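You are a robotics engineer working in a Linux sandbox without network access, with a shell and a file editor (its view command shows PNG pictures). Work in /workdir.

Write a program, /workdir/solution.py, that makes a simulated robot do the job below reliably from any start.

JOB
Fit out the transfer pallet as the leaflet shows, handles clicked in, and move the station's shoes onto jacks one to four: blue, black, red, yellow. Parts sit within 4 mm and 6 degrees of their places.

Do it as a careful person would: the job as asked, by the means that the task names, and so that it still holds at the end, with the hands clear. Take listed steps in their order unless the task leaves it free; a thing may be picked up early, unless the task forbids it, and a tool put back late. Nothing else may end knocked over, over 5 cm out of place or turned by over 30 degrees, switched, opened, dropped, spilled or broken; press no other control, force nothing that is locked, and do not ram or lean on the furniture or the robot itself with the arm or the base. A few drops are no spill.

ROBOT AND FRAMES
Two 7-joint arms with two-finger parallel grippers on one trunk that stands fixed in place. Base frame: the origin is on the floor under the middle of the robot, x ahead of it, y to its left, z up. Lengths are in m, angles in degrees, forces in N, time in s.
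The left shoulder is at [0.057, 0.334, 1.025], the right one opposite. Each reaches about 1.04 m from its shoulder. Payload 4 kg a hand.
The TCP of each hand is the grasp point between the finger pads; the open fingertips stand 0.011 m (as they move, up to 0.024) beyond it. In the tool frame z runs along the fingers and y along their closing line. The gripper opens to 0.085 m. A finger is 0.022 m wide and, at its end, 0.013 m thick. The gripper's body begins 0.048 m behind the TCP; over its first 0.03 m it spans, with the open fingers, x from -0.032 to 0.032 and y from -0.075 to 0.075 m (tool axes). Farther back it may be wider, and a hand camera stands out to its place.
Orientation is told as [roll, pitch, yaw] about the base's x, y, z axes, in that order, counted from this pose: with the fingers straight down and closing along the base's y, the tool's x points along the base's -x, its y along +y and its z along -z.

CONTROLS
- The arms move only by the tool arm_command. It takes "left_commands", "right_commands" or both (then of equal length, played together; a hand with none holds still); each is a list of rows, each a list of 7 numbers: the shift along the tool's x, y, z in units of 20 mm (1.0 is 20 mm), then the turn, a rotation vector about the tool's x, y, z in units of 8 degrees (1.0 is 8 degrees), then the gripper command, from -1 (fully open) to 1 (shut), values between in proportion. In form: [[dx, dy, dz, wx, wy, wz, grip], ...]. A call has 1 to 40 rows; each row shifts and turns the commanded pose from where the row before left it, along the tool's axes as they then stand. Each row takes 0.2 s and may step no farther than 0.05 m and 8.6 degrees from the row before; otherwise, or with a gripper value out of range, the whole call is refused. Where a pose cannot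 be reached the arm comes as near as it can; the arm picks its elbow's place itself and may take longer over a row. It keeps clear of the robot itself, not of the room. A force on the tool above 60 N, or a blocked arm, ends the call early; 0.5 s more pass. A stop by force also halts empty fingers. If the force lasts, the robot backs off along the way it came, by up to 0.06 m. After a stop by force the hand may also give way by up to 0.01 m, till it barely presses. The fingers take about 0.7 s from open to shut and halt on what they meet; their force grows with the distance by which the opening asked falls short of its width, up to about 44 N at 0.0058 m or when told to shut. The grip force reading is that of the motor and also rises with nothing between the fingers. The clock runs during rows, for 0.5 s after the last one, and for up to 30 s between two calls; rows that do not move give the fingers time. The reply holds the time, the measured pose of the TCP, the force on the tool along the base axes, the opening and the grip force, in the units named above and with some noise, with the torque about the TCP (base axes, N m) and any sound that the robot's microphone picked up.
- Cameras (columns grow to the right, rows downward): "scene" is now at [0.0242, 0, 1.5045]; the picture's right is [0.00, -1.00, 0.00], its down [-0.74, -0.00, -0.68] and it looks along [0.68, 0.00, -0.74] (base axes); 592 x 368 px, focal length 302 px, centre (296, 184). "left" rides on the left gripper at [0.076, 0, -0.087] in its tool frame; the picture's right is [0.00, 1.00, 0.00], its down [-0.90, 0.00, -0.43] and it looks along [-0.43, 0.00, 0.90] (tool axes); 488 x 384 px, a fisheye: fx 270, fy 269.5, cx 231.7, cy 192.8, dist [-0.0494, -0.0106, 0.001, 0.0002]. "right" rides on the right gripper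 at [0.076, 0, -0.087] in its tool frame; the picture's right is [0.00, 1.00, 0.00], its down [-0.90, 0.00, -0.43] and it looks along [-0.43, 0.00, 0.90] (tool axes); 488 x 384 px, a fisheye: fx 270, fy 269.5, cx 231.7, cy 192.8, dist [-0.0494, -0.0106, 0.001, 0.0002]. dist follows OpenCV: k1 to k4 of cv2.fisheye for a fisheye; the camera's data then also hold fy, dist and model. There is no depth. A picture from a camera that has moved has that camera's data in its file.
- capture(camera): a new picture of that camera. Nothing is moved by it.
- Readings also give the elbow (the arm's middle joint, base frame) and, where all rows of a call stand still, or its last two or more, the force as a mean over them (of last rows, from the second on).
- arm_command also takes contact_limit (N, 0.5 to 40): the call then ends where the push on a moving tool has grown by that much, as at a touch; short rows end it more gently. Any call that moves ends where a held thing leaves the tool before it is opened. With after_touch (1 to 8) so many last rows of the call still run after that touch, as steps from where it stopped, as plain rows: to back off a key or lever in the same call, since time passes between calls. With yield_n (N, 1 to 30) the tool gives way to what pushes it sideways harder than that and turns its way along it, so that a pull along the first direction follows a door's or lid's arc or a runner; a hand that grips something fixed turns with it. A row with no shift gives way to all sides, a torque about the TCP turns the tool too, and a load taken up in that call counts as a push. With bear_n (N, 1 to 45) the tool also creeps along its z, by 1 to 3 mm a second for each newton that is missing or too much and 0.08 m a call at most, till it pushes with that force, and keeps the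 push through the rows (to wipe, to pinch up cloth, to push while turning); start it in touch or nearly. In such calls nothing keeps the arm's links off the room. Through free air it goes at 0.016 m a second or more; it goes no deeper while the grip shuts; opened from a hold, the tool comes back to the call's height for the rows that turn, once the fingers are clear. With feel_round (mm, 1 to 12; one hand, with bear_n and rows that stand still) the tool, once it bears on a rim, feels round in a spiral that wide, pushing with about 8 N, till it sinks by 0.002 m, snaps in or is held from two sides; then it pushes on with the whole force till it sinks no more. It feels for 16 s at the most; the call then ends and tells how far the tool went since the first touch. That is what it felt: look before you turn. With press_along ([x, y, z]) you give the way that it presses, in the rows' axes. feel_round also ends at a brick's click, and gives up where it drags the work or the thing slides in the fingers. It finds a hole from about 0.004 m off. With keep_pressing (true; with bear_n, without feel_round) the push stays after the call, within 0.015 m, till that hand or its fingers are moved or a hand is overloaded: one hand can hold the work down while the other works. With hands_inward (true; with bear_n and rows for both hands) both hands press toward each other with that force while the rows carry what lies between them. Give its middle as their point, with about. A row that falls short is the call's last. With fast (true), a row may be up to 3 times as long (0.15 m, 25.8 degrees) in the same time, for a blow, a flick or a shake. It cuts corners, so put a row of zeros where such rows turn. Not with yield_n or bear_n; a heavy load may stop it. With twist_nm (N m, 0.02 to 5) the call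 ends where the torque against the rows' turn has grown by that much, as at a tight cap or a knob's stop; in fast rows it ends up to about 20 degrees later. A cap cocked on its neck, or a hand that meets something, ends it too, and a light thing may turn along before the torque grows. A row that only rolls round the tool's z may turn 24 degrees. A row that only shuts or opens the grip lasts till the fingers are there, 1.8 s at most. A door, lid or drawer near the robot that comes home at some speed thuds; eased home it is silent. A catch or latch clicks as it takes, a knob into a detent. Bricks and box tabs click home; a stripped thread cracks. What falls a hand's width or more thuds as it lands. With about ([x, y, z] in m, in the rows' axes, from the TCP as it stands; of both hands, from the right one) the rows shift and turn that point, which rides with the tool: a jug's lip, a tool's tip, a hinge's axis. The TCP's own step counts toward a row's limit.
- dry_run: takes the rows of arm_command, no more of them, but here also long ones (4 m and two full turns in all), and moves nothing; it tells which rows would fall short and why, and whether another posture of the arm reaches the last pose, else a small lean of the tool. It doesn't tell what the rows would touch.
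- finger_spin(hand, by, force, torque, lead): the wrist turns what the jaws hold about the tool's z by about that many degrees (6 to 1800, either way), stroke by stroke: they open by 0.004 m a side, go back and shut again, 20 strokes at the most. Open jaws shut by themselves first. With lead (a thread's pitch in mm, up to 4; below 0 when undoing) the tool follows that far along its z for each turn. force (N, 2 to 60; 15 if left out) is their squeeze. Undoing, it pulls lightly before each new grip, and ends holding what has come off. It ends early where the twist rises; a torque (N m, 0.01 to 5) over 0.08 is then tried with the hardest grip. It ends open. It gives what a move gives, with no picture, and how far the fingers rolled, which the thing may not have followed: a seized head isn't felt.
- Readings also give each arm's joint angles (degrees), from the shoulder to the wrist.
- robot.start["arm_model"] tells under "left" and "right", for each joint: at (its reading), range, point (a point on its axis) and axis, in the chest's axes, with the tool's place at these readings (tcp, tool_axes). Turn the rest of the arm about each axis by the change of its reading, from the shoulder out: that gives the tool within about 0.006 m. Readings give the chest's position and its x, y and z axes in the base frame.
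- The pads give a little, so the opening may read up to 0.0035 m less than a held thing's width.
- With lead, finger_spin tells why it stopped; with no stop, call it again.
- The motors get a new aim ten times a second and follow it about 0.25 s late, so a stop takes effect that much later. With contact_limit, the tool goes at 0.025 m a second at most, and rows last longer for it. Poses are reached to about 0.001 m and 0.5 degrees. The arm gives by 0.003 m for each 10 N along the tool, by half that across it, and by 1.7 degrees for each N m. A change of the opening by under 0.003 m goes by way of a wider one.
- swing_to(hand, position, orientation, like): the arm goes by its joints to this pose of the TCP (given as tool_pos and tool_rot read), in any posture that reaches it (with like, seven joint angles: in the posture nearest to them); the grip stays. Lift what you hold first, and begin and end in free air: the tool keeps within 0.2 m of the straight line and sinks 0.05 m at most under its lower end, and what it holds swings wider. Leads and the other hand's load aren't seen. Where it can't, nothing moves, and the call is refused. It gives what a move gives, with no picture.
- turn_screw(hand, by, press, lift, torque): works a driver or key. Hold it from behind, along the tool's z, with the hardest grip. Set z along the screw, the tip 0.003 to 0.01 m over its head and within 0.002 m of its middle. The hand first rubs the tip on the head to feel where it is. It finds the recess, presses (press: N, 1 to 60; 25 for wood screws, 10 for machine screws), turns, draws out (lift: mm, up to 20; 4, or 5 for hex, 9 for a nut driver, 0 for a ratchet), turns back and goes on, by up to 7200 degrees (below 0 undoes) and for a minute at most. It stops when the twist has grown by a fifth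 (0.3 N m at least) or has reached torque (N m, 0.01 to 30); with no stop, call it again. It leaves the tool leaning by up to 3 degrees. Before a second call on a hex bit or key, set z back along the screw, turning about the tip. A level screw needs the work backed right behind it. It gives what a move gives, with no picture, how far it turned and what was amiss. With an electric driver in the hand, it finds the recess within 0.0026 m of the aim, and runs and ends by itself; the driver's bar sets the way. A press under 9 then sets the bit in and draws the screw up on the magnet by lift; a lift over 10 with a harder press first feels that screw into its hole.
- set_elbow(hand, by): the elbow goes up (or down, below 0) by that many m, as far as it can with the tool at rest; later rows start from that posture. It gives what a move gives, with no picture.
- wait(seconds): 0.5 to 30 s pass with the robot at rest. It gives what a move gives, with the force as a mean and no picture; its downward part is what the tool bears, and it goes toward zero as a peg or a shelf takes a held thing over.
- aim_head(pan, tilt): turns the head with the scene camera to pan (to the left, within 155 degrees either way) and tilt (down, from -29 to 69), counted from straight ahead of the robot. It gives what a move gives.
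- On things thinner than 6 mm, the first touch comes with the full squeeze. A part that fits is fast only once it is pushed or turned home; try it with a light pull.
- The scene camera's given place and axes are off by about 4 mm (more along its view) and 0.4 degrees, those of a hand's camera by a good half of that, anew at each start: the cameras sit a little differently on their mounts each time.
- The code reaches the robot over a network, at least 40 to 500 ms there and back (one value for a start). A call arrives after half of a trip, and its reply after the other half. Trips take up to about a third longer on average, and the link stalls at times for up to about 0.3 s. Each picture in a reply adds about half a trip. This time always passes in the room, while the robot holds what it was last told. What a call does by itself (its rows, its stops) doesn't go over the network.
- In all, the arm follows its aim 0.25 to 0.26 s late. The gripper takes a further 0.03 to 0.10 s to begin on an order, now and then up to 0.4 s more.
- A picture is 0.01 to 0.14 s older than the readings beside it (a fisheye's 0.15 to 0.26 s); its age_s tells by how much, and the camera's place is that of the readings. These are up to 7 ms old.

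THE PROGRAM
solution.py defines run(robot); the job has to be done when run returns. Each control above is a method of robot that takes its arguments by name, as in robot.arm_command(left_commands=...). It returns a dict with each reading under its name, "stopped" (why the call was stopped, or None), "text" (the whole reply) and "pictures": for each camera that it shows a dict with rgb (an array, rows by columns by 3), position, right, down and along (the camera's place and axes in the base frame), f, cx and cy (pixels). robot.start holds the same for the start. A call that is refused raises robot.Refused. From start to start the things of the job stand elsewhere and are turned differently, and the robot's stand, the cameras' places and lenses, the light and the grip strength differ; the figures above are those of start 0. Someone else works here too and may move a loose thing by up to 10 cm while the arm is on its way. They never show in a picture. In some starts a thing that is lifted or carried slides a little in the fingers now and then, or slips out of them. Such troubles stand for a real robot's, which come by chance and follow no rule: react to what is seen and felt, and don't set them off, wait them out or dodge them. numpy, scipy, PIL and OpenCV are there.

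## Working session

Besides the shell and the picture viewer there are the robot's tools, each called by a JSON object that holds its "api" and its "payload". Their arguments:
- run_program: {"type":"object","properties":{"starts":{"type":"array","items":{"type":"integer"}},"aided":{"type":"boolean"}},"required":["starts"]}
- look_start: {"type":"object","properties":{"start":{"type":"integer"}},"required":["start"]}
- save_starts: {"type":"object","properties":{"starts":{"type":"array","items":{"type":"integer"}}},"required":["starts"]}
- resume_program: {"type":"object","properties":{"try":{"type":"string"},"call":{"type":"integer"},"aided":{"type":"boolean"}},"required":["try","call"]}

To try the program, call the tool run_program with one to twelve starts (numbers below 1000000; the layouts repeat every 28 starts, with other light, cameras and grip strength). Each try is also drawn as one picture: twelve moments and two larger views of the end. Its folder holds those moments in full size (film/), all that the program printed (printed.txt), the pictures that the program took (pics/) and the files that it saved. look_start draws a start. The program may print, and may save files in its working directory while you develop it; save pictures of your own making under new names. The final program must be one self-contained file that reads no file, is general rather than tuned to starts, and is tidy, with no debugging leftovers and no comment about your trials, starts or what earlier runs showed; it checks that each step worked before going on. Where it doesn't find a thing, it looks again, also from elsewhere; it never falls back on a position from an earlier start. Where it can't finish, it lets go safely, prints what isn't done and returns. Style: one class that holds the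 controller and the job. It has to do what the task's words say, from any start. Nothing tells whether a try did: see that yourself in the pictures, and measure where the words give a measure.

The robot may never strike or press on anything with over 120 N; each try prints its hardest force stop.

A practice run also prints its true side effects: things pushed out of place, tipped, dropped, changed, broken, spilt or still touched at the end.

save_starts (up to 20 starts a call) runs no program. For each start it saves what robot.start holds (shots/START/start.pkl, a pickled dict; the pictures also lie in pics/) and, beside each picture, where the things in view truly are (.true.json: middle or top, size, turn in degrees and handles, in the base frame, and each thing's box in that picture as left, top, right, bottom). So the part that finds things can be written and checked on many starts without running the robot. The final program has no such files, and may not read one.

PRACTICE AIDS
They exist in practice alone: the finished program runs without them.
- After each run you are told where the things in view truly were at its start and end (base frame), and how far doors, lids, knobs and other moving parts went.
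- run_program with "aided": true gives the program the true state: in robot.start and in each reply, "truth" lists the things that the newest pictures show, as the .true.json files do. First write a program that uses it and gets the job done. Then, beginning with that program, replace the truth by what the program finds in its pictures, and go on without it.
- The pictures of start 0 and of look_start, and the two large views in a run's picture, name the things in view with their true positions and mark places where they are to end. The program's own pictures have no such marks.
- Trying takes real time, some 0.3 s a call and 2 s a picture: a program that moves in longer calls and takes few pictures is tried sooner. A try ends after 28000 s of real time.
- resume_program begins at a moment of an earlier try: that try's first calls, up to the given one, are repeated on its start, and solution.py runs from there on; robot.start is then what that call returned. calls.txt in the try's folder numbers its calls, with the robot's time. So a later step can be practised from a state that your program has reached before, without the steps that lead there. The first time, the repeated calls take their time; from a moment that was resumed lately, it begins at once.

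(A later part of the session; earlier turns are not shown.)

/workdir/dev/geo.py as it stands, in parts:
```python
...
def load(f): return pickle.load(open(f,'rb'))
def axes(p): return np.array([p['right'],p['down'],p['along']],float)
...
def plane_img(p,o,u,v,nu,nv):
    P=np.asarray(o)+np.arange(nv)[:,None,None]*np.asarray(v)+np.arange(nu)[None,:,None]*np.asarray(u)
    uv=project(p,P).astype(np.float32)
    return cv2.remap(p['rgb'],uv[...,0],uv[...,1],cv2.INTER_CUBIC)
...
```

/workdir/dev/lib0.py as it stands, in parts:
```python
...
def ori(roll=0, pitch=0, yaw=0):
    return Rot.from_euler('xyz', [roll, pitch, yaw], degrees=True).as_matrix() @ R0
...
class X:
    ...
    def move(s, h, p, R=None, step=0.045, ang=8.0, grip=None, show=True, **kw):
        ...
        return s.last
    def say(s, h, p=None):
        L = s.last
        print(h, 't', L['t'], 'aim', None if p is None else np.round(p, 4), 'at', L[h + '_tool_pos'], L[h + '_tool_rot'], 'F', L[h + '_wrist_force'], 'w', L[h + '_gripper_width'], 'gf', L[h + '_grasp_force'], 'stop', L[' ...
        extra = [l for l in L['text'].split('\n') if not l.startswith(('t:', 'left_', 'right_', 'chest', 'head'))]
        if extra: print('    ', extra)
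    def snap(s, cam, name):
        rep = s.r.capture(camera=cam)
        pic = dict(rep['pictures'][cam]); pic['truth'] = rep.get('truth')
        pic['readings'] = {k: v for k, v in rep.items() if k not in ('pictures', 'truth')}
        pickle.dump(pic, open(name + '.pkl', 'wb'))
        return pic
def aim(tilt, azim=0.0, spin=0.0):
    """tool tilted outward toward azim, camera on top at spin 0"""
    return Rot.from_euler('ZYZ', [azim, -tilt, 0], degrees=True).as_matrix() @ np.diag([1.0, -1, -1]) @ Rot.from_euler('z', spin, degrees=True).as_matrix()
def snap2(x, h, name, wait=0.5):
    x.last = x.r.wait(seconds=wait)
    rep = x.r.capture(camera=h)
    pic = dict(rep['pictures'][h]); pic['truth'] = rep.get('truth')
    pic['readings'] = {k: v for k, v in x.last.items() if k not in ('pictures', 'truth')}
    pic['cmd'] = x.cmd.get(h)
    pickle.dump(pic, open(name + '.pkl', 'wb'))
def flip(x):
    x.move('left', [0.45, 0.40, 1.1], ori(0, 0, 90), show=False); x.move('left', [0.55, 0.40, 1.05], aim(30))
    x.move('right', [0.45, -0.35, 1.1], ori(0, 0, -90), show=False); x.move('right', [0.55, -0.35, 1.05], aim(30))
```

```bash
cd /workdir; cat > dev/t3.py <<'EOF'
import sys,glob; sys.path.insert(0,'dev')
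from geo import *
from lib0 import ori
np.set_printoptions(precision=2,suppress=True,linewidth=170)
a=np.arctan2(0.4305,0.9026)
M=np.array([[0,1,0],[-np.cos(a),0,-np.sin(a)],[-np.sin(a),0,np.cos(a)]])
for f in sorted(glob.glob('runs/005_start0/rep*.pkl'))[3:]+sorted(glob.glob('runs/005_start0/cal*.pkl')):
    p=load(f); rd=p['readings']; Rt=ori(*rd['right_tool_rot']); pt=np.array(rd['right_tool_pos'])
    Rc=axes(p).T@M; pc=p['position']-Rc@[0.076,0,-0.087]
    pm,Rm=p['cmd']
    rv=lambda A,B: np.degrees(Rot.from_matrix(A@B.T).as_rotvec())
    print(f[-9:],'cam-cmd',(pc-pm)*1000,rv(Rc,Rm),' read-cmd',(pt-pm)*1000,rv(Rt,Rm),' cam-read',(pc-pt)*1000,rv(Rc,Rt), rd['chest position'])
EOF
python3 dev/t3.py; cat runs/005_start0/printed.txt | grep -v allow | head -22 | cut -c1-200
```

```text
/rep3.pkl cam-cmd [-0.26  0.35 -0.78] [-0.11 -0.08  0.1 ]  read-cmd [-1.4  0.7  0.4] [-0.17 -0.   -0.1 ]  cam-read [ 1.14 -0.35 -1.18] [ 0.07 -0.08  0.2 ] [-0.0004, -0.0013, 1.025]
/rep4.pkl cam-cmd [-0.26  0.35 -0.78] [-0.11 -0.08  0.1 ]  read-cmd [-1.4  0.7  0.4] [-0.09 -0.1  -0.05]  cam-read [ 1.14 -0.35 -1.18] [-0.02  0.02  0.15] [-0.0004, -0.0013, 1.025]
cal00.pkl cam-cmd [ 0.23 -0.27  0.91] [-0.18 -0.12  0.06]  read-cmd [ 0.7 -0.8  0.2] [-0.09 -0.1   0.05]  cam-read [-0.47  0.53  0.71] [-0.09 -0.02  0.01] [-0.0004, -0.0013, 1.025]
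cal01.pkl cam-cmd [0.71 0.69 0.12] [0.14 0.23 0.02]  read-cmd [-0.2  0.3  1.4] [ 0.07  0.2  -0.03]  cam-read [ 0.91  0.39 -1.28] [0.07 0.03 0.05] [-0.0004, -0.0013, 1.025]
cal02.pkl cam-cmd [-1.26 -2.36  0.68] [-0.09 -0.28  0.11]  read-cmd [ 0.2 -0.1  2.1] [-0.14 -0.3   0.06]  cam-read [-1.46 -2.26 -1.42] [0.05 0.02 0.05] [-0.0004, -0.0013, 1.025]
cal03.pkl cam-cmd [ 1.16 -1.13  0.82] [-0.04  0.03  0.07]  read-cmd [ 0.6 -1.6 -1. ] [ 0.1  -0.1   0.23]  cam-read [0.56 0.47 1.82] [-0.14  0.13 -0.16] [-0.0004, -0.0013, 1.025]
cal04.pkl cam-cmd [-1.3   0.16  0.79] [-0.19 -0.08 -0.03]  read-cmd [ 0.1 -0.1  1. ] [-0.13 -0.08 -0.07]  cam-read [-1.4   0.26 -0.21] [-0.06 -0.    0.04] [-0.0004, -0.0013, 1.025]
cal05.pkl cam-cmd [ 0.72 -0.43  0.11] [-0.11 -0.1  -0.08]  read-cmd [-0.1 -0.1  1.5] [-0.09 -0.08 -0.06]  cam-read [ 0.82 -0.33 -1.39] [-0.01 -0.02 -0.03] [-0.0004, -0.0013, 1.025]
cal06.pkl cam-cmd [-0.54  0.17  0.31] [0.1  0.11 0.35]  read-cmd [ 0.1 -0.9 -0.3] [-0.09  0.2   0.15]  cam-read [-0.64  1.07  0.61] [ 0.19 -0.09  0.2 ] [-0.0004, -0.0013, 1.025]
cal07.pkl cam-cmd [-1.11  0.69 -0.4 ] [-0.2   0.19 -0.02]  read-cmd [-1.1 -0.7 -0.2] [-0.22  0.17 -0.03]  cam-read [-0.01  1.39 -0.2 ] [0.03 0.02 0.01] [-0.0004, -0.0013, 1.025]
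cal08.pkl cam-cmd [ 0.23 -0.74  0.78] [ 0.13 -0.06  0.27]  read-cmd [ 1.1 -1.1 -0.7] [-0.01 -0.18  0.37]  cam-read [-0.87  0.36  1.48] [ 0.13  0.12 -0.09] [-0.0004, -0.0013, 1.025]
cal09.pkl cam-cmd [-1.11 -0.48 -0.1 ] [-0.21 -0.22  0.26]  read-cmd [-0.4  0.4  0.2] [-0.25 -0.1   0.13]  cam-read [-0.71 -0.88 -0.3 ] [ 0.03 -0.12  0.13] [-0.0004, -0.0013, 1.025]
cal10.pkl cam-cmd [-0.6  -0.13 -0.21] [-0.02 -0.08  0.28]  read-cmd [-1.1  0.5  0.5] [-0.05 -0.18  0.27]  cam-read [ 0.5  -0.63 -0.71] [0.03 0.1  0.01] [-0.0004, -0.0013, 1.025]
cal11.pkl cam-cmd [ 0.5   0.29 -0.4 ] [-0.17 -0.24  0.11]  read-cmd [-0.6  0.3  0.4] [-0.22 -0.22  0.04]  cam-read [ 1.1  -0.01 -0.8 ] [ 0.04 -0.02  0.08] [-0.0004, -0.0013, 1.025]
cal12.pkl cam-cmd [0.51 0.45 0.7 ] [-0.29  0.06  0.23]  read-cmd [ 0.1 -0.5 -0.3] [-0.3   0.1   0.37]  cam-read [0.41 0.95 1.  ] [ 0.01 -0.03 -0.14] [-0.0004, -0.0013, 1.025]
left t 6.2 aim [0.55 0.4  1.05] at [0.5525, 0.4006, 1.0517] [0.3, 30.2, -179.7] F [-0.6, -0.6, 0.4] w 0.0856 gf 0.2 stop None pics []
right t 12.2 aim [ 0.55 -0.35  1.05] at [0.5503, -0.3501, 1.0485] [-0.1, 30.0, 180.0] F [0.2, 0.8, -1.2] w 0.0851 gf 0.1 stop None pics []
right t 14.2 aim [ 0.76  -0.195  0.88 ] at [0.7606, -0.1954, 0.8805] [0.2, 30.1, -180.0] F [0.3, -0.3, 1.5] w 0.0851 gf 0.1 stop None pics []
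right t 15.3 aim None at [0.7586, -0.1943, 0.8804] [0.2, 30.0, -180.0] F [1.3, -0.1, 1.5] w 0.0851 gf 0.1 stop None pics []
[20.8, 45.5, 12.7, 78.4, -4.1, 27.6, -11.0]
right t 16.6 aim None at [0.7586, -0.1943, 0.8804] [0.2, 30.0, -180.0] F [0.6, -0.5, -1.2] w 0.0851 gf 0.0 stop None pics []
[20.8, 45.5, 12.7, 78.3, -4.1, 27.6, -11.0]
right t 17.9 aim None at [0.7586, -0.1943, 0.8804] [0.2, 30.0, -180.0] F [-0.3, 0.1, 0.3] w 0.0851 gf 0.0 stop None pics []
[20.8, 45.5, 12.7, 78.3, -4.1, 27.6, -11.0]
right t 19.2 aim None at [0.7586, -0.1943, 0.8804] [0.2, 30.0, -180.0] F [-0.7, 0.1, -0.2] w 0.0851 gf 0.0 stop None pics []
[20.8, 45.5, 12.7, 78.3, -4.1, 27.6, -11.0]
right t 20.4 aim None at [0.7586, -0.1943, 0.8804] [0.1, 30.1, -180.0] F [0.0, -0.3, 0.0] w 0.0851 gf 0.1 stop None pics []
[20.8, 45.5, 12.7, 78.3, -4.1, 27.6, -11.0]
right t 21.6 aim [ 0.76  -0.195  0.83 ] at [0.761, -0.1955, 0.8298] [0.1, 30.1, -179.9] F [0.0, 0.6, 0.1] w 0.0851 gf 0.0 stop None pics []
right t 22.7 aim None at [0.7607, -0.1958, 0.8302] [0.1, 30.1, -179.9] F [0.1, 0.0, 1.0] w 0.0851 gf 0.1 stop None pics []
[20.3, 49.6, 12.0, 80.5, -4.5, 21.3, -11.0]
right t 24.3 aim [ 0.76 -0.3   0.85] at [0.7596, -0.3004, 0.8517] [-0.2, 44.8, 179.8] F [-0.4, 0.5, -0.1] w 0.0851 gf 0.0 stop None pics []
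right t 25.4 aim None at [0.7598, -0.2997, 0.8514] [-0.1, 44.8, 179.9] F [-0.6, 0.3, 0.1] w 0.0851 gf 0.0 stop None pics []
[5.9, 44.7, 4.1, 98.9, -0.2, -8.3, -4.1]
right t 27.9 aim [ 0.76 -0.1   0.85] at [0.7602, -0.1001, 0.8524] [0.2, 45.3, -179.8] F [-1.3, -0.3, -0.4] w 0.0851 gf 0.1 stop None pics []
right t 29.0 aim None at [0.7602, -0.1001, 0.8521] [0.2, 45.3, -179.8] F [-0.5, 0.4, 0.3] w 0.0851 gf 0.0 stop None pics []
[42.4, 51.7, 29.4, 89.0, -17.9, 2.6, -13.9]
```

```bash
cd /workdir; cat >> dev/t2.py <<'EOF'
print('---')
a=np.arctan2(0.4305,0.9026)
M=np.array([[0,1,0],[-np.cos(a),0,-np.sin(a)],[-np.sin(a),0,np.cos(a)]])
orig=[dict(p) for p in pics]
for wc,wm,wr,rot in [(1,0,0,0),(0,1,0,0),(0,0,1,0),(.5,.5,0,0),(.33,.34,.33,0),(.5,0,.5,0),(.25,.5,.25,0),(0,1,0,1),(1,0,0,1),(.5,.5,0,1)]:
    for p,o in zip(pics,orig):
        rd=o['readings']; Rc=axes(o).T@M; pc=o['position']-Rc@[0.076,0,-0.087]
        if rot: Rc=o['cmd'][1]
        p['position']=wc*pc+wm*o['cmd'][0]+wr*np.array(rd['right_tool_pos'])+Rc@[0.076,0,-0.087]
        p['right'],p['down'],p['along']=M@Rc.T
    v0=np.r_[np.zeros(7),0.058,-0.058,0.088,0.04,0.197,0.76,-0.195,0.764,0]
    s=least_squares(r,v0,args=(0,),x_scale='jac')
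    print(wc,wm,wr,rot,'cam',s.x[:3]*1000,np.degrees(s.x[3:6]).round(2),s.x[6].round(4),'model',s.x[7:16],'rms px',(np.std(s.fun[:2*len(obs)])*0.3).round(3))
EOF
python3 dev/t2.py | sed -n '/---/,$p'
```

```text
---
1 0 0 0 cam [ 3.1547  0.4702 -0.7812] [ 0.06 -0.31  0.02] -0.0006 model [ 0.0574 -0.0575  0.0871  0.0397  0.1952  0.7597 -0.1951  0.7643  0.0032] rms px 0.489
0 1 0 0 cam [ 2.9319  0.1607 -0.9457] [ 0.1  -0.32 -0.32] -0.0052 model [ 0.0582 -0.0581  0.0883  0.0402  0.1981  0.7596 -0.1945  0.7628 -0.0025] rms px 0.498
0 0 1 0 cam [ 2.6748  1.4171 -1.0718] [-0.14 -0.42 -0.26] -0.0046 model [ 0.0581 -0.0576  0.088   0.0401  0.1971  0.7589 -0.1949  0.764  -0.0018] rms px 0.703
0.5 0.5 0 0 cam [ 3.0415  0.3197 -0.8267] [ 0.08 -0.31 -0.15] -0.003 model [ 0.0578 -0.0578  0.0877  0.04    0.1966  0.7597 -0.1948  0.7636  0.0004] rms px 0.395
0.33 0.34 0.33 0 cam [ 2.9171  0.6817 -0.8672] [ 0.01 -0.35 -0.19] -0.0036 model [ 0.0579 -0.0577  0.0878  0.04    0.1967  0.7594 -0.1948  0.7638 -0.0004] rms px 0.372
0.5 0 0.5 0 cam [ 2.9123  0.9465 -0.8613] [-0.04 -0.36 -0.12] -0.0027 model [ 0.0577 -0.0575  0.0875  0.0399  0.1961  0.7593 -0.195   0.7642  0.0007] rms px 0.442
0.25 0.5 0.25 0 cam [ 2.9201  0.5562 -0.8781] [ 0.04 -0.34 -0.22] -0.004 model [ 0.058  -0.0578  0.0879  0.0401  0.197   0.7595 -0.1947  0.7636 -0.0009] rms px 0.372
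0 1 0 1 cam [ 2.9968  0.2188 -0.958 ] [ 0.04 -0.35 -0.13] -0.005 model [ 0.0584 -0.0582  0.0885  0.0404  0.1986  0.7596 -0.1945  0.7621 -0.0012] rms px 0.542
1 0 0 1 cam [ 3.2212  0.526  -0.7922] [-0.   -0.34  0.21] -0.0004 model [ 0.0576 -0.0576  0.0874  0.0399  0.1957  0.7597 -0.1952  0.7636  0.0045] rms px 0.567
0.5 0.5 0 1 cam [ 3.1072  0.3767 -0.8385] [ 0.02 -0.35  0.04] -0.0028 model [ 0.0579 -0.0579  0.0879  0.0401  0.1971  0.7597 -0.1949  0.7629  0.0016] rms px 0.47
```

```bash
cd /workdir; cat >> dev/lib0.py <<'EOF'
LOG = open('log.txt', 'w')
def print(*a):
    LOG.write(' '.join(str(v) for v in a) + '\n'); LOG.flush()
def gripval(w): return float(np.clip(1 - 2 * w / 0.085, -1, 1))
def setgrip(x, h, g):
    x.grip[h] = g
    x.last = x.r.arm_command(**{h + '_commands': [[0, 0, 0, 0, 0, 0, g]] * 2}); x.say(h)
def lookpose(target, R, dist, off=0):
    a = np.radians(25.5 - off)
    return np.array(target) - dist * R @ [-np.sin(a), 0, np.cos(a)] - R @ [0.076, 0, -0.087]
def things(x, name):
    return [t for t in x.r.start['truth'] if name in t['name']]
EOF
cat > dev/e3.py <<'EOF'
def show(x, name, c):
    for k, az in enumerate((90, 0)):
        x.move('right', c, aim(30, az))
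        snap2(x, 'left', '%s%d' % (name, k))
def run(robot):
    x = X(robot)
    flip(x)
    M = np.array([0.56, -0.05, 1.0])
    RL = aim(100, -90)
    x.move('left', lookpose(M - [0, 0, 0.02], RL, 0.22, 12) + [0, 0.1, 0], RL)
    x.move('left', lookpose(M - [0, 0, 0.02], RL, 0.22, 12), RL)
    # handle
    x.move('right', [0.593, -0.205, 0.90], aim(30, 90), grip=gripval(0.035))
    snap2(x, 'right', 'han_above')
    x.move('right', [0.593, -0.205, 0.798], step=0.02)
    setgrip(x, 'right', 1)
    snap2(x, 'right', 'han_held')
    x.move('right', [0.593, -0.205, 0.90], step=0.02)
    show(x, 'han', M)
    x.move('right', [0.76, 0.002, 0.86], aim(30, 0))
    x.move('right', [0.76, 0.002, 0.825], aim(30, 0), step=0.01)
    snap2(x, 'right', 'han_pre')
    for z in (0.819, 0.816, 0.813, 0.810, 0.807, 0.804, 0.802, 0.800, 0.798, 0.796, 0.794):
        x.move('right', [0.76, 0.002, z], step=0.002)
        if x.last['right_wrist_force'][2] > 30: break
    snap2(x, 'right', 'han_in')
    setgrip(x, 'right', gripval(0.035))
    x.move('right', [0.72, 0.002, 0.9], step=0.02)
    # jack
    x.move('right', [0.593, 0.14, 0.90], aim(30, 0), grip=gripval(0.055))
    snap2(x, 'right', 'jack_above')
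    x.move('right', [0.593, 0.14, 0.793], step=0.02)
    setgrip(x, 'right', 1)
    snap2(x, 'right', 'jack_held')
    x.move('right', [0.593, 0.14, 0.90], step=0.02)
    show(x, 'jack', M)
    x.move('right', [0.818, -0.063, 0.86], aim(30, 0))
    x.move('right', [0.818, -0.063, 0.82], aim(30, 0), step=0.01)
    snap2(x, 'right', 'jack_pre')
    for z in (0.815, 0.812, 0.809, 0.806, 0.803, 0.800, 0.797, 0.794, 0.792, 0.790, 0.788):
        x.move('right', [0.818, -0.063, z], step=0.002)
        if x.last['right_wrist_force'][2] > 12: break
    snap2(x, 'right', 'jack_in')
    setgrip(x, 'right', gripval(0.055))
    x.move('right', [0.78, -0.063, 0.92], step=0.02)
    # rest
    x.move('right', [0.525, -0.123, 0.92], aim(30, -54), grip=gripval(0.05))
    snap2(x, 'right', 'rest_above')
    x.move('right', [0.525, -0.123, 0.833], step=0.02)
    setgrip(x, 'right', 1)
    snap2(x, 'right', 'rest_held')
    x.move('right', [0.525, -0.123, 0.95], step=0.02)
    show(x, 'rest', M + [0, 0, 0.02])
    x.move('right', [0.702, -0.063, 0.90], aim(30, 0))
    x.move('right', [0.702, -0.063, 0.865], aim(30, 0), step=0.01)
    snap2(x, 'right', 'rest_pre')
    for z in (0.859, 0.856, 0.853, 0.850, 0.847, 0.844, 0.841, 0.839, 0.837, 0.835, 0.833):
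        x.move('right', [0.702, -0.063, z], step=0.002)
        if x.last['right_wrist_force'][2] > 12: break
    snap2(x, 'right', 'rest_in')
    setgrip(x, 'right', gripval(0.05))
    x.move('right', [0.70, -0.063, 0.95], step=0.02)
    snap2(x, 'right', 'end')
EOF
sed -i 's/M = np.array(\[0.56, -0.05, 1.0\])/M = np.array([0.56, -0.02, 1.08])/' dev/e3.py
cat dev/lib0.py dev/e3.py > solution.py
```

```text
(no output)
```

{"api": "run_program", "payload": {"starts": [0], "aided": true}}

```text
start 0: the program ran to its end; ended at 138 s after 107 calls; force stops 0; side effects: none; picture: runs/006_start0/film.png
truly, at the start (base frame, m): jack post middle [0.593, 0.455, 0.774], turned 14.0 degrees; toe rest middle [0.525, -0.123, 0.788], turned 36.0 degrees; jack post middle [0.593, 0.28, 0.778], turned -90.0 degrees; toe rest middle [0.554, 0.344, 0.788], turned 145.0 degrees; jack post middle [0.593, 0.21, 0.778], turned -90.0 degrees; toe rest middle [0.544, -0.376, 0.788], turned -138.0 degrees; jack post middle [0.593, 0.14, 0.778], turned -90.0 degrees; toe rest middle [0.527, 0.104, 0.788], turned 41.0 degrees; small lasted shoe middle [0.811, 0.449, 0.763], turned -136.0 degrees; small lasted shoe middle [0.759, 0.281, 0.828], turned 180.0 degrees; small lasted shoe middle [0.759, 0.193, 0.828], turned 180.0 degrees; small lasted shoe middle [0.759, 0.105, 0.828], turned 180.0 degrees; pallet handle middle [0.593, -0.205, 0.774], turned 0.0 degrees; pallet handle middle [0.593, -0.33, 0.774], turned 0.0 degrees; transfer pallet middle [0.76, -0.195, 0.752], turned -90.0 degrees
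truly, at the end (base frame, m): jack post middle [0.593, 0.455, 0.774], turned 14.0 degrees; toe rest middle [0.701, -0.062, 0.798], turned 90.0 degrees; jack post middle [0.593, 0.28, 0.778], turned -90.0 degrees; toe rest middle [0.554, 0.344, 0.788], turned 145.0 degrees; jack post middle [0.593, 0.21, 0.778], turned -90.0 degrees; toe rest middle [0.544, -0.376, 0.788], turned -138.0 degrees; jack post middle [0.593, 0.14, 0.778], turned -90.0 degrees; toe rest middle [0.527, 0.104, 0.788], turned 41.0 degrees; small lasted shoe middle [0.811, 0.449, 0.763], turned -136.0 degrees; small lasted shoe middle [0.759, 0.281, 0.828], turned 180.0 degrees; small lasted shoe middle [0.759, 0.193, 0.828], turned 180.0 degrees; small lasted shoe middle [0.759, 0.105, 0.828], turned 180.0 degrees; pallet handle middle [0.76, 0.002, 0.78], turned -90.0 degrees; pallet handle middle [0.593, -0.33, 0.774], turned 0.0 degrees; transfer pallet middle [0.76, -0.195, 0.752], turned -90.0 degrees; leaflet middle [1.055, -0.08, 0.873], turned -82.0 degrees
```

```bash
cd /workdir; R=$(ls -d runs/*|tail -1); echo $R; grep -v "^     \[\"[a-z]* joints allow" $R/log.txt | sed 's/pics \[\]//; s/^right/R/; s/, /,/g' | cut -c1-230
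```

```text
runs/006_start0
left t 6.2 aim [0.55 0.4  1.05] at [0.5525,0.4006,1.0517] [0.3,30.2,-179.7] F [-0.6,-0.6,0.4] w 0.0856 gf 0.2 stop None 
R t 12.3 aim [ 0.55 -0.35  1.05] at [0.5499,-0.3503,1.0494] [-0.1,30.1,179.9] F [0.5,0.4,-0.6] w 0.0851 gf 0.1 stop None 
left t 15.8 aim [0.56   0.2007 1.0137] at [0.5612,0.2012,1.0139] [-178.6,80.0,-88.4] F [-0.2,-0.6,0.1] w 0.0856 gf 0.1 stop None 
left t 17.1 aim [0.56   0.1007 1.0137] at [0.5622,0.1003,1.015] [-179.1,80.1,-89.1] F [0.2,-0.2,0.1] w 0.0856 gf 0.0 stop None 
R t 20.3 aim [ 0.593 -0.205  0.9  ] at [0.5922,-0.2052,0.8991] [0.2,30.0,-89.8] F [0.4,-0.4,-1.3] w 0.0351 gf 0.0 stop None 
R t 23.4 aim [ 0.593 -0.205  0.798] at [0.5938,-0.2053,0.7977] [0.1,30.2,-89.9] F [0.4,0.0,-0.3] w 0.0351 gf 0.1 stop None 
R t 24.8 aim None at [0.5944,-0.2065,0.7985] [0.1,30.0,-89.9] F [-0.2,0.0,-0.1] w 0.014 gf 44.5 stop None 
R t 27.9 aim [ 0.593 -0.205  0.9  ] at [0.5926,-0.2052,0.8999] [0.1,30.0,-89.9] F [0.0,0.1,-0.8] w 0.014 gf 43.5 stop None 
R t 29.6 aim [ 0.56 -0.02  1.08] at [0.5601,-0.0206,1.0813] [0.2,29.9,-90.0] F [-0.8,-0.1,-1.6] w 0.014 gf 43.8 stop None 
R t 33.9 aim [ 0.56 -0.02  1.08] at [0.5598,-0.0194,1.0809] [0.0,30.2,-180.0] F [1.0,0.7,-1.5] w 0.014 gf 43.9 stop None 
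R t 37.5 aim [0.76  0.002 0.86 ] at [0.7591,0.0006,0.8605] [0.0,30.2,-179.9] F [0.6,0.2,-0.4] w 0.014 gf 44.0 stop None 
R t 38.9 aim [0.76  0.002 0.825] at [0.7604,0.0016,0.8242] [0.0,30.2,-179.8] F [-0.1,0.1,-1.4] w 0.014 gf 44.3 stop None 
R t 41.5 aim [0.76  0.002 0.819] at [0.7595,0.0022,0.8203] [0.0,30.2,-179.8] F [0.1,0.3,-0.3] w 0.014 gf 43.9 stop None 
R t 42.6 aim [0.76  0.002 0.816] at [0.7579,0.0021,0.816] [-0.1,30.1,-179.9] F [-0.6,0.9,0.0] w 0.014 gf 44.1 stop None 
R t 43.6 aim [0.76  0.002 0.813] at [0.7592,0.0008,0.8118] [0.0,30.1,-179.9] F [0.1,0.0,-0.4] w 0.014 gf 44.2 stop None 
R t 44.6 aim [0.76  0.002 0.81 ] at [0.7595,0.0012,0.8094] [0.0,30.2,-179.9] F [0.1,0.5,-1.0] w 0.014 gf 43.5 stop None 
R t 45.6 aim [0.76  0.002 0.807] at [0.7588,0.0018,0.807] [0.0,30.2,-179.9] F [-0.5,0.3,-0.1] w 0.014 gf 43.8 stop None 
R t 46.7 aim [0.76  0.002 0.804] at [0.7591,0.0024,0.806] [-0.1,30.4,-179.9] F [-0.7,0.1,3.4] w 0.014 gf 43.7 stop None 
R t 47.7 aim [0.76  0.002 0.802] at [0.7598,0.0023,0.806] [-0.1,30.1,-179.9] F [-1.7,1.0,4.3] w 0.014 gf 43.9 stop None 
R t 48.7 aim [0.76  0.002 0.8  ] at [0.7598,0.0023,0.806] [-0.1,30.2,-179.9] F [-0.7,0.4,4.9] w 0.014 gf 43.7 stop None 
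R t 49.7 aim [0.76  0.002 0.798] at [0.7599,0.0022,0.8058] [-0.2,30.2,-179.9] F [-4.7,-0.3,9.0] w 0.014 gf 43.3 stop None 
R t 50.7 aim [0.76  0.002 0.796] at [0.76,0.0022,0.8058] [-0.2,30.4,-179.9] F [-4.3,-1.9,13.3] w 0.014 gf 44.1 stop None 
R t 51.7 aim [0.76  0.002 0.794] at [0.7602,0.0023,0.8058] [-0.2,30.5,-180.0] F [-3.9,-0.1,11.1] w 0.014 gf 43.8 stop None 
R t 54.8 aim None at [0.76,0.0019,0.8044] [-0.1,30.7,179.9] F [-0.4,-0.6,0.3] w 0.0353 gf 0.0 stop None 
R t 56.6 aim [0.72  0.002 0.9  ] at [0.7173,0.0006,0.9003] [-0.1,30.2,179.9] F [0.5,0.0,0.5] w 0.0353 gf 0.1 stop None 
R t 58.8 aim [0.593 0.14  0.9  ] at [0.6275,0.0884,0.8979] [-10.7,25.1,175.4] F [2.5,-12.0,3.2] w 0.0556 gf 0.1 stop stopped in row 5 (right hand): the arm was blocked (hand on the other arm); the commanded pose is now the measure
R t 61.0 aim [0.593 0.14  0.793] at [0.6207,0.099,0.8843] [-10.5,26.7,174.8] F [-0.4,-11.4,9.4] w 0.0556 gf 0.1 stop None 
     ['right hand out of reach,approached as far as the arm can: row 2 (row 2: the arm would meet the other arm; short by 0.01 m and 0.0 degrees)',"right joints allow a turn about the tool's z of: [130.0,-260.0]",'stops so far: 1'
R t 62.5 aim None at [0.6223,0.0991,0.8817] [-10.5,26.4,174.5] F [-0.4,-10.9,8.0] w 0.0 gf 34.5 stop None 
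R t 66.0 aim [0.593 0.14  0.9  ] at [0.615,0.0994,0.9467] [-5.1,25.5,177.2] F [-0.6,-0.2,-0.2] w 0.0 gf 34.1 stop stopped in row 6 (right hand): the arm was blocked (hand on the other arm); the commanded pose is now the measured o
R t 69.3 aim [ 0.56 -0.02  1.08] at [0.5595,-0.0193,1.0808] [-0.1,29.8,-90.3] F [-0.3,-0.8,-0.3] w 0.0 gf 34.4 stop None 
R t 73.8 aim [ 0.56 -0.02  1.08] at [0.5584,-0.0169,1.081] [-0.2,30.0,179.6] F [-0.5,0.2,-0.5] w 0.0 gf 34.0 stop None 
R t 77.4 aim [ 0.818 -0.063  0.86 ] at [0.8164,-0.0646,0.8608] [0.3,29.8,179.7] F [-0.3,-0.7,-0.5] w 0.0 gf 34.6 stop None 
R t 79.0 aim [ 0.818 -0.063  0.82 ] at [0.8153,-0.0652,0.8213] [0.3,29.8,179.8] F [0.9,0.0,-0.1] w 0.0 gf 33.7 stop None 
R t 81.5 aim [ 0.818 -0.063  0.815] at [0.8159,-0.0642,0.8164] [0.2,29.9,179.6] F [-0.1,-0.9,0.5] w 0.0 gf 34.2 stop None 
R t 82.5 aim [ 0.818 -0.063  0.812] at [0.8158,-0.0631,0.8129] [0.2,29.9,179.6] F [0.7,-0.2,-0.6] w 0.0 gf 34.0 stop None 
R t 83.5 aim [ 0.818 -0.063  0.809] at [0.8169,-0.0634,0.8098] [0.2,29.9,179.6] F [0.6,-1.0,-0.8] w 0.0 gf 34.5 stop None 
R t 84.5 aim [ 0.818 -0.063  0.806] at [0.816,-0.0645,0.8077] [0.2,29.9,179.6] F [-0.1,-0.8,-0.3] w 0.0 gf 34.7 stop None 
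R t 85.5 aim [ 0.818 -0.063  0.803] at [0.8166,-0.0637,0.8041] [0.2,29.9,179.6] F [-0.3,0.3,0.1] w 0.0 gf 34.1 stop None 
R t 86.5 aim [ 0.818 -0.063  0.8  ] at [0.8149,-0.0637,0.8014] [0.2,29.9,179.6] F [0.1,0.1,-0.3] w 0.0 gf 33.4 stop None 
R t 87.6 aim [ 0.818 -0.063  0.797] at [0.8153,-0.0633,0.7977] [0.2,29.9,179.6] F [0.0,-0.6,-0.1] w 0.0 gf 34.3 stop None 
R t 88.6 aim [ 0.818 -0.063  0.794] at [0.8161,-0.0646,0.7945] [0.2,29.9,179.6] F [1.3,0.5,-0.1] w 0.0 gf 34.9 stop None 
R t 89.6 aim [ 0.818 -0.063  0.792] at [0.8154,-0.0634,0.7932] [0.2,29.9,179.6] F [0.5,0.1,-0.4] w 0.0 gf 34.2 stop None 
R t 90.6 aim [ 0.818 -0.063  0.79 ] at [0.8165,-0.064,0.7917] [0.2,29.9,179.6] F [-0.3,-0.6,-0.7] w 0.0 gf 34.0 stop None 
R t 91.6 aim [ 0.818 -0.063  0.788] at [0.816,-0.0636,0.789] [0.2,30.0,179.6] F [-1.1,0.2,1.0] w 0.0 gf 34.2 stop None 
R t 94.3 aim None at [0.8175,-0.0657,0.7871] [0.2,30.0,179.6] F [0.2,-2.6,-0.4] w 0.0542 gf 0.1 stop None 
R t 96.3 aim [ 0.78  -0.063  0.92 ] at [0.7771,-0.0624,0.9208] [0.2,30.0,179.6] F [0.0,0.5,0.2] w 0.0548 gf 0.1 stop None 
R t 98.4 aim [ 0.525 -0.123  0.92 ] at [0.5226,-0.1216,0.9215] [-0.1,30.1,125.8] F [0.1,0.6,-0.3] w 0.0498 gf 0.0 stop None 
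R t 101.3 aim [ 0.525 -0.123  0.833] at [0.5225,-0.1241,0.833] [0.2,30.2,125.8] F [-0.4,-0.7,0.2] w 0.0498 gf 0.0 stop None 
R t 102.8 aim None at [0.5224,-0.1239,0.8335] [0.2,30.2,125.8] F [0.1,0.1,0.1] w 0.03 gf 44.2 stop None 
R t 105.8 aim [ 0.525 -0.123  0.95 ] at [0.5234,-0.1227,0.9509] [0.2,30.0,125.8] F [1.3,1.3,-0.3] w 0.0299 gf 44.1 stop None 
R t 110.2 aim [ 0.56 -0.02  1.1 ] at [0.5594,-0.0184,1.1007] [0.0,29.7,-90.1] F [0.2,0.4,-0.5] w 0.0299 gf 43.1 stop None 
R t 114.5 aim [ 0.56 -0.02  1.1 ] at [0.5601,-0.0193,1.1013] [0.3,30.0,179.6] F [1.4,0.3,-0.3] w 0.0299 gf 44.1 stop None 
R t 117.6 aim [ 0.702 -0.063  0.9  ] at [0.7006,-0.0641,0.9006] [-0.1,30.1,179.7] F [0.9,0.1,0.1] w 0.0299 gf 43.7 stop None 
R t 119.0 aim [ 0.702 -0.063  0.865] at [0.6993,-0.0635,0.8649] [0.0,30.0,179.7] F [0.1,0.5,0.3] w 0.0299 gf 43.3 stop None 
R t 121.8 aim [ 0.702 -0.063  0.859] at [0.6989,-0.0634,0.8586] [0.0,30.0,179.7] F [-0.3,-0.5,-0.1] w 0.0299 gf 43.6 stop None 
R t 122.9 aim [ 0.702 -0.063  0.856] at [0.6998,-0.0626,0.8574] [0.0,30.3,179.7] F [0.9,-0.5,-0.2] w 0.0299 gf 43.6 stop None 
R t 123.9 aim [ 0.702 -0.063  0.853] at [0.7002,-0.0638,0.8562] [0.0,30.1,179.6] F [2.1,-1.0,2.3] w 0.0299 gf 43.9 stop None 
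R t 125.0 aim [ 0.702 -0.063  0.85 ] at [0.7003,-0.0641,0.8503] [0.0,30.2,179.6] F [3.4,0.3,0.7] w 0.0299 gf 44.0 stop None 
R t 126.0 aim [ 0.702 -0.063  0.847] at [0.7004,-0.0644,0.8484] [0.1,30.2,179.7] F [2.1,0.2,0.2] w 0.0299 gf 43.8 stop None 
R t 127.0 aim [ 0.702 -0.063  0.844] at [0.6992,-0.0643,0.8443] [0.3,30.1,179.7] F [3.9,-1.6,0.4] w 0.0299 gf 43.3 stop None 
R t 128.0 aim [ 0.702 -0.063  0.841] at [0.6992,-0.0644,0.8442] [0.3,30.1,179.7] F [2.1,-0.7,4.4] w 0.0299 gf 44.3 stop None 
R t 129.0 aim [ 0.702 -0.063  0.839] at [0.6992,-0.0643,0.8442] [0.3,30.1,179.7] F [2.0,-2.0,5.0] w 0.0299 gf 44.2 stop None 
R t 130.1 aim [ 0.702 -0.063  0.837] at [0.6993,-0.0642,0.8442] [0.4,30.3,179.7] F [1.2,-1.4,6.8] w 0.0299 gf 43.8 stop None 
R t 131.1 aim [ 0.702 -0.063  0.835] at [0.6994,-0.0641,0.8441] [0.4,30.3,179.7] F [1.1,-2.1,10.1] w 0.0299 gf 43.5 stop None 
R t 132.1 aim [ 0.702 -0.063  0.833] at [0.6994,-0.0637,0.8438] [0.6,30.1,179.8] F [-0.8,-2.7,12.5] w 0.0299 gf 43.7 stop None 
R t 135.0 aim None at [0.6998,-0.0636,0.8437] [0.5,30.4,179.8] F [0.0,-0.4,0.0] w 0.0503 gf 0.0 stop None 
R t 136.8 aim [ 0.7   -0.063  0.95 ] at [0.6975,-0.0633,0.95] [0.4,29.7,179.9] F [0.2,-1.1,0.0] w 0.0503 gf 0.1 stop None 
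```

```bash
cd /workdir; R=runs/006_start0; cat > dev/t4.py <<'EOF'
import sys; sys.path.insert(0,'dev')
from geo import *
R='runs/006_start0/'
ims=[]
def grid(o,res,step=0.01):
    o=o.copy(); n=int(round(step/res))
    for i in range(0,o.shape[1],n): o[:8 if (i//n)%5 else 16,i]=(0,255,255); o[::8,i]=(0,255,255)
    for i in range(0,o.shape[0],n): o[i,:8 if (i//n)%5 else 16]=(0,255,255); o[i,::8]=(0,255,255)
    return o
for n,z in [('han0',1.08),('han1',1.08),('rest0',1.10),('rest1',1.10)]:
    p=load(R+n+'.pkl'); res=0.00025
    w=0.06 if n=='han1' else 0.03
    ims.append(grid(plane_img(p,[0.56-w,-0.02,z+0.02],[res,0,0],[0,0,-res],int(2*w/res),500),res))
a=np.hstack(ims)
b=np.hstack([load(R+n+'.pkl')['rgb'][60:384,50:450] for n in ['han_pre','rest_held','rest_pre']])
cv2.imwrite('view/a.png',np.vstack([a[:,:1200],b[:,:1200]])[...,::-1])
EOF
python3 dev/t4.py; grep -i -n "click\|sound\|hear" $R/log.txt | head
```

```text
38:     ["right joints allow a turn about the tool's z of: [170.0, -240.0]", 'heard: snap']
42:     ["right joints allow a turn about the tool's z of: [170.0, -240.0]", 'heard: pop']
```

View /workdir/view/a.png

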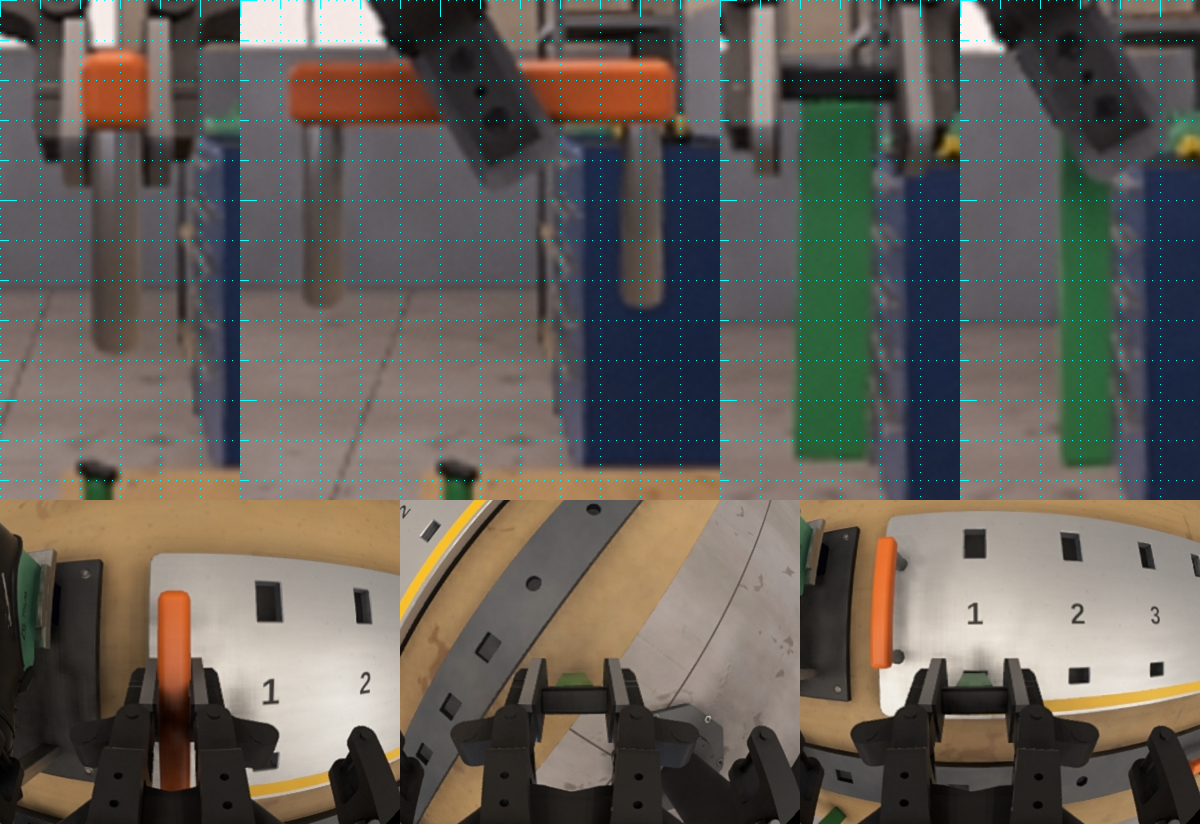

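```bash
cd /workdir; R=runs/006_start0; sed -n 33,44p $R/log.txt | cut -c1-170; grep -n "blocked" $R/log.txt | head -1 | cut -c150-500
```

```text
right t 45.6 aim [0.76  0.002 0.807] at [0.7588, 0.0018, 0.807] [0.0, 30.2, -179.9] F [-0.5, 0.3, -0.1] w 0.014 gf 43.8 stop None pics []
     ["right joints allow a turn about the tool's z of: [170.0, -240.0]"]
right t 46.7 aim [0.76  0.002 0.804] at [0.7591, 0.0024, 0.806] [-0.1, 30.4, -179.9] F [-0.7, 0.1, 3.4] w 0.014 gf 43.7 stop None pics []
     ["right joints allow a turn about the tool's z of: [170.0, -240.0]"]
right t 47.7 aim [0.76  0.002 0.802] at [0.7598, 0.0023, 0.806] [-0.1, 30.1, -179.9] F [-1.7, 1.0, 4.3] w 0.014 gf 43.9 stop None pics []
     ["right joints allow a turn about the tool's z of: [170.0, -240.0]", 'heard: snap']
right t 48.7 aim [0.76  0.002 0.8  ] at [0.7598, 0.0023, 0.806] [-0.1, 30.2, -179.9] F [-0.7, 0.4, 4.9] w 0.014 gf 43.7 stop None pics []
     ["right joints allow a turn about the tool's z of: [170.0, -240.0]"]
right t 49.7 aim [0.76  0.002 0.798] at [0.7599, 0.0022, 0.8058] [-0.2, 30.2, -179.9] F [-4.7, -0.3, 9.0] w 0.014 gf 43.3 stop None pics []
     ["right joints allow a turn about the tool's z of: [170.0, -240.0]", 'heard: pop']
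right t 50.7 aim [0.76  0.002 0.796] at [0.76, 0.0022, 0.8058] [-0.2, 30.4, -179.9] F [-4.3, -1.9, 13.3] w 0.014 gf 44.1 stop None pics []
     ["right joints allow a turn about the tool's z of: [170.0, -240.0]"]
ight hand): the arm was blocked (hand on the other arm); the commanded pose is now the measured one pics []
```

```bash
cd /workdir; python3 - <<'EOF'
s=open('dev/lib0.py').read()
a=s.index("    def say("); b=s.index("    def snap(")
s=s[:a]+'''    def say(s, h, p=None):
        L = s.last; f = lambda v, k=1, d=1: ' '.join('%.*f' % (d, k * u) for u in v)
        extra = [l for l in L['text'].split('\\n') if not l.startswith(('t:', 'left_', 'right_', 'chest', 'head', 'left joints', 'right joints', 'stops so'))]
        print(h[0].upper(), L['t'], '' if p is None else 'aim ' + f(p, 1000, 0), 'at', f(L[h + '_tool_pos'], 1000), 'F', f(L[h + '_wrist_force'], 1, 0), 'w%.1f' % (1000 * L[h + '_gripper_width']), *extra)
'''+s[b:]
open('dev/lib0.py','w').write(s)
EOF
cat > dev/e4.py <<'EOF'
def run(robot):
    x = X(robot)
    flip(x)
    # handle
    x.move('right', [0.593, -0.205, 0.90], aim(30, 90), grip=gripval(0.035), show=False)
    x.move('right', [0.593, -0.205, 0.798], step=0.02, show=False)
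    setgrip(x, 'right', 1)
    x.move('right', [0.593, -0.205, 0.90], step=0.02, show=False)
    x.move('right', [0.76, 0.002, 0.86], aim(30, 0), show=False)
    x.move('right', [0.76, 0.002, 0.825], aim(30, 0), step=0.01, show=False)
    for z in (0.81, 0.807, 0.805, 0.807, 0.810, 0.813, 0.807, 0.804, 0.802, 0.806, 0.808, 0.810, 0.812, 0.806, 0.802, 0.80, 0.798, 0.796, 0.792, 0.804, 0.808, 0.810, 0.812, 0.814, 0.818, 0.822, 0.81, 0.804, 0.8, 0.804):
        x.move('right', [0.76, 0.002, z], step=0.002)
    setgrip(x, 'right', gripval(0.035))
    x.move('right', [0.72, 0.002, 0.9], step=0.02, show=False)
    # jack
    x.move('right', [0.593, 0.14, 0.90], aim(30, 0), grip=gripval(0.055), show=False)
    snap2(x, 'right', 'jack_above')
    x.move('right', [0.593, 0.14, 0.793], step=0.02)
    setgrip(x, 'right', 1)
    snap2(x, 'right', 'jack_held')
    x.move('right', [0.593, 0.14, 0.90], step=0.02, show=False)
    M = np.array([0.56, -0.02, 1.08])
    x.move('right', M, aim(30, 0), show=False)
    RL = aim(100, -90)
    x.move('left', lookpose(M - [0, 0, 0.01], RL, 0.20, 15) + [0, 0.1, 0], RL, show=False)
    x.move('left', lookpose(M - [0, 0, 0.01], RL, 0.20, 15), RL)
    for k, R in enumerate([aim(30, 0), aim(30, 90), aim(60, 90), aim(90, 90)]):
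        x.move('right', M, R, show=False); snap2(x, 'left', 'jack%d' % k)
    x.move('left', [0.55, 0.40, 1.05], aim(30), show=False)
    x.move('right', [0.818, -0.063, 0.86], aim(30, 0), show=False)
    x.move('right', [0.818, -0.063, 0.82], aim(30, 0), step=0.01)
    snap2(x, 'right', 'jack_pre')
    for z in (0.812, 0.806, 0.803, 0.800, 0.797, 0.794, 0.792, 0.790, 0.788):
        x.move('right', [0.818, -0.063, z], step=0.002)
        if x.last['right_wrist_force'][2] > 8: break
    snap2(x, 'right', 'jack_in')
    setgrip(x, 'right', gripval(0.055))
    x.move('right', [0.78, -0.063, 0.92], step=0.02, show=False)
    for k, (p, R) in enumerate([([0.80, -0.063, 0.85], aim(30)), ([0.77, -0.063, 0.85], aim(30)), ([0.80, -0.09, 0.85], aim(30))]):
        x.move('right', p, R, show=False); snap2(x, 'right', 'jackp%d' % k)
    x.move('right', [0.55, -0.35, 1.05], aim(30), show=False)
    # calibrate the left camera on the pallet
    for k, (p, R) in enumerate([([0.72, -0.12, 0.92], aim(45, -40)), ([0.72, -0.12, 0.90], aim(45, -40, 70)), ([0.72, -0.12, 0.90], aim(45, -40, -70)), ([0.70, -0.15, 0.86], aim(55, -30, 0))]):
        x.move('left', p, R); snap2(x, 'left', 'call%d' % k)
    # shoes on the station
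    k = 0
    for p, R in [([0.70, 0.1, 0.97], aim(30)), ([0.74, 0.193, 0.92], aim(30)), ([0.78, 0.193, 0.91], aim(30)), ([0.70, 0.193, 0.91], aim(30)), ([0.76, 0.24, 0.92], aim(30)), ([0.76, 0.14, 0.92], aim(30)),
                 ([0.76, 0.193, 0.92], aim(30, 0, 70)), ([0.76, 0.193, 0.92], aim(30, 0, -70)), ([0.74, 0.193, 0.91], aim(60)), ([0.76, 0.30, 0.92], aim(30)), ([0.80, 0.37, 0.86], aim(30))]:
        x.move('left', p, R, show=False); snap2(x, 'left', 'sole%02d' % k); k += 1
    x.move('left', [0.78, 0.30, 0.93], aim(30), show=False)
    x.move('left', [0.78, 0.193, 0.91], aim(30), grip=gripval(0.068), show=False)
    x.move('left', [0.812, 0.193, 0.855], aim(30), step=0.01)
    setgrip(x, 'left', 1)
    snap2(x, 'left', 'shoe_held')
    x.move('left', [0.812, 0.193, 0.875], aim(30), step=0.004)
    x.move('left', [0.80, 0.193, 0.97], aim(30), step=0.02)
    x.last = robot.wait(seconds=3); print(x.last['left_wrist_force'], x.last['left_wrist_torque'])
    snap2(x, 'left', 'shoe_held2')
    M = np.array([0.55, 0.08, 1.10])
    RR = aim(100, 90)
    x.move('right', lookpose(M, RR, 0.27, 15) - [0, 0.1, 0], RR, show=False)
    x.move('right', lookpose(M, RR, 0.27, 15), RR)
    snap2(x, 'right', 'hull_bg')
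    c = aim(30).T @ [-0.053, 0, -0.027]
    k = 0
    for R in [aim(30, 0), aim(30, -20), aim(30, -45), aim(30, -70), aim(30, -90), aim(60, -90), aim(90, -90), aim(90, -90, 45), aim(90, -90, 90), aim(70, -90, 90), aim(50, -90, 90), aim(90, -90, 0), aim(90, -90, -45), aim(90, -90, -90), aim(70, -90, -90), aim(50, -90, -90)] + \
            [Rot.from_euler('x', a, degrees=True).as_matrix() @ aim(30) for a in (-45, -30, -15, 15, 30)]:
        x.move('left', M - R @ c, R); snap2(x, 'right', 'hull%02d' % k)
        pickle.dump(x.cmd['left'], open('hullcmd%02d.pkl' % k, 'wb')); k += 1
    x.move('right', [0.55, -0.35, 1.05], aim(30), show=False)
    x.move('left', [0.80, 0.193, 0.97], aim(30), step=0.02)
    snap2(x, 'left', 'shoe_held3')
    x.move('left', [0.812, 0.193, 0.885], aim(30), step=0.01)
    for z in (0.875, 0.87, 0.865, 0.86, 0.857, 0.854, 0.852):
        x.move('left', [0.812, 0.193, z], step=0.002)
        if x.last['left_wrist_force'][2] > 10: break
    setgrip(x, 'left', gripval(0.068))
    x.move('left', [0.78, 0.193, 0.93], aim(30), step=0.02)
    snap2(x, 'left', 'end')
EOF
cat dev/lib0.py dev/e4.py > solution.py
```

```text
(no output)
```

{"api": "run_program", "payload": {"starts": [0], "aided": true}}

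```text
start 0: the program ran to its end; ended at 294 s after 228 calls; force stops 0; side effects: none; picture: runs/007_start0/film.png
truly, at the start (base frame, m): jack post middle [0.593, 0.455, 0.774], turned 14.0 degrees; toe rest middle [0.525, -0.123, 0.788], turned 36.0 degrees; jack post middle [0.593, 0.28, 0.778], turned -90.0 degrees; toe rest middle [0.554, 0.344, 0.788], turned 145.0 degrees; jack post middle [0.593, 0.21, 0.778], turned -90.0 degrees; toe rest middle [0.544, -0.376, 0.788], turned -138.0 degrees; jack post middle [0.593, 0.14, 0.778], turned -90.0 degrees; toe rest middle [0.527, 0.104, 0.788], turned 41.0 degrees; small lasted shoe middle [0.811, 0.449, 0.763], turned -136.0 degrees; small lasted shoe middle [0.759, 0.281, 0.828], turned 180.0 degrees; small lasted shoe middle [0.759, 0.193, 0.828], turned 180.0 degrees; small lasted shoe middle [0.759, 0.105, 0.828], turned 180.0 degrees; pallet handle middle [0.593, -0.205, 0.774], turned 0.0 degrees; pallet handle middle [0.593, -0.33, 0.774], turned 0.0 degrees; transfer pallet middle [0.76, -0.195, 0.752], turned -90.0 degrees
truly, at the end (base frame, m): jack post middle [0.593, 0.455, 0.774], turned 14.0 degrees; toe rest middle [0.525, -0.123, 0.788], turned 36.0 degrees; jack post middle [0.593, 0.28, 0.778], turned -90.0 degrees; toe rest middle [0.554, 0.344, 0.788], turned 145.0 degrees; jack post middle [0.593, 0.21, 0.778], turned -90.0 degrees; toe rest middle [0.544, -0.376, 0.788], turned -138.0 degrees; jack post middle [0.818, -0.063, 0.784], turned -90.0 degrees; toe rest middle [0.527, 0.104, 0.788], turned 41.0 degrees; small lasted shoe middle [0.811, 0.449, 0.763], turned -136.0 degrees; small lasted shoe middle [0.759, 0.282, 0.828], turned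 179.0 degrees; small lasted shoe middle [0.754, 0.191, 0.833], turned 170.0 degrees; small lasted shoe middle [0.759, 0.105, 0.828], turned 180.0 degrees; pallet handle middle [0.76, 0.002, 0.781], turned -90.0 degrees; pallet handle middle [0.593, -0.33, 0.774], turned 0.0 degrees; transfer pallet middle [0.76, -0.195, 0.752], turned -90.0 degrees; leaflet middle [1.055, -0.08, 0.873], turned -82.0 degrees
```

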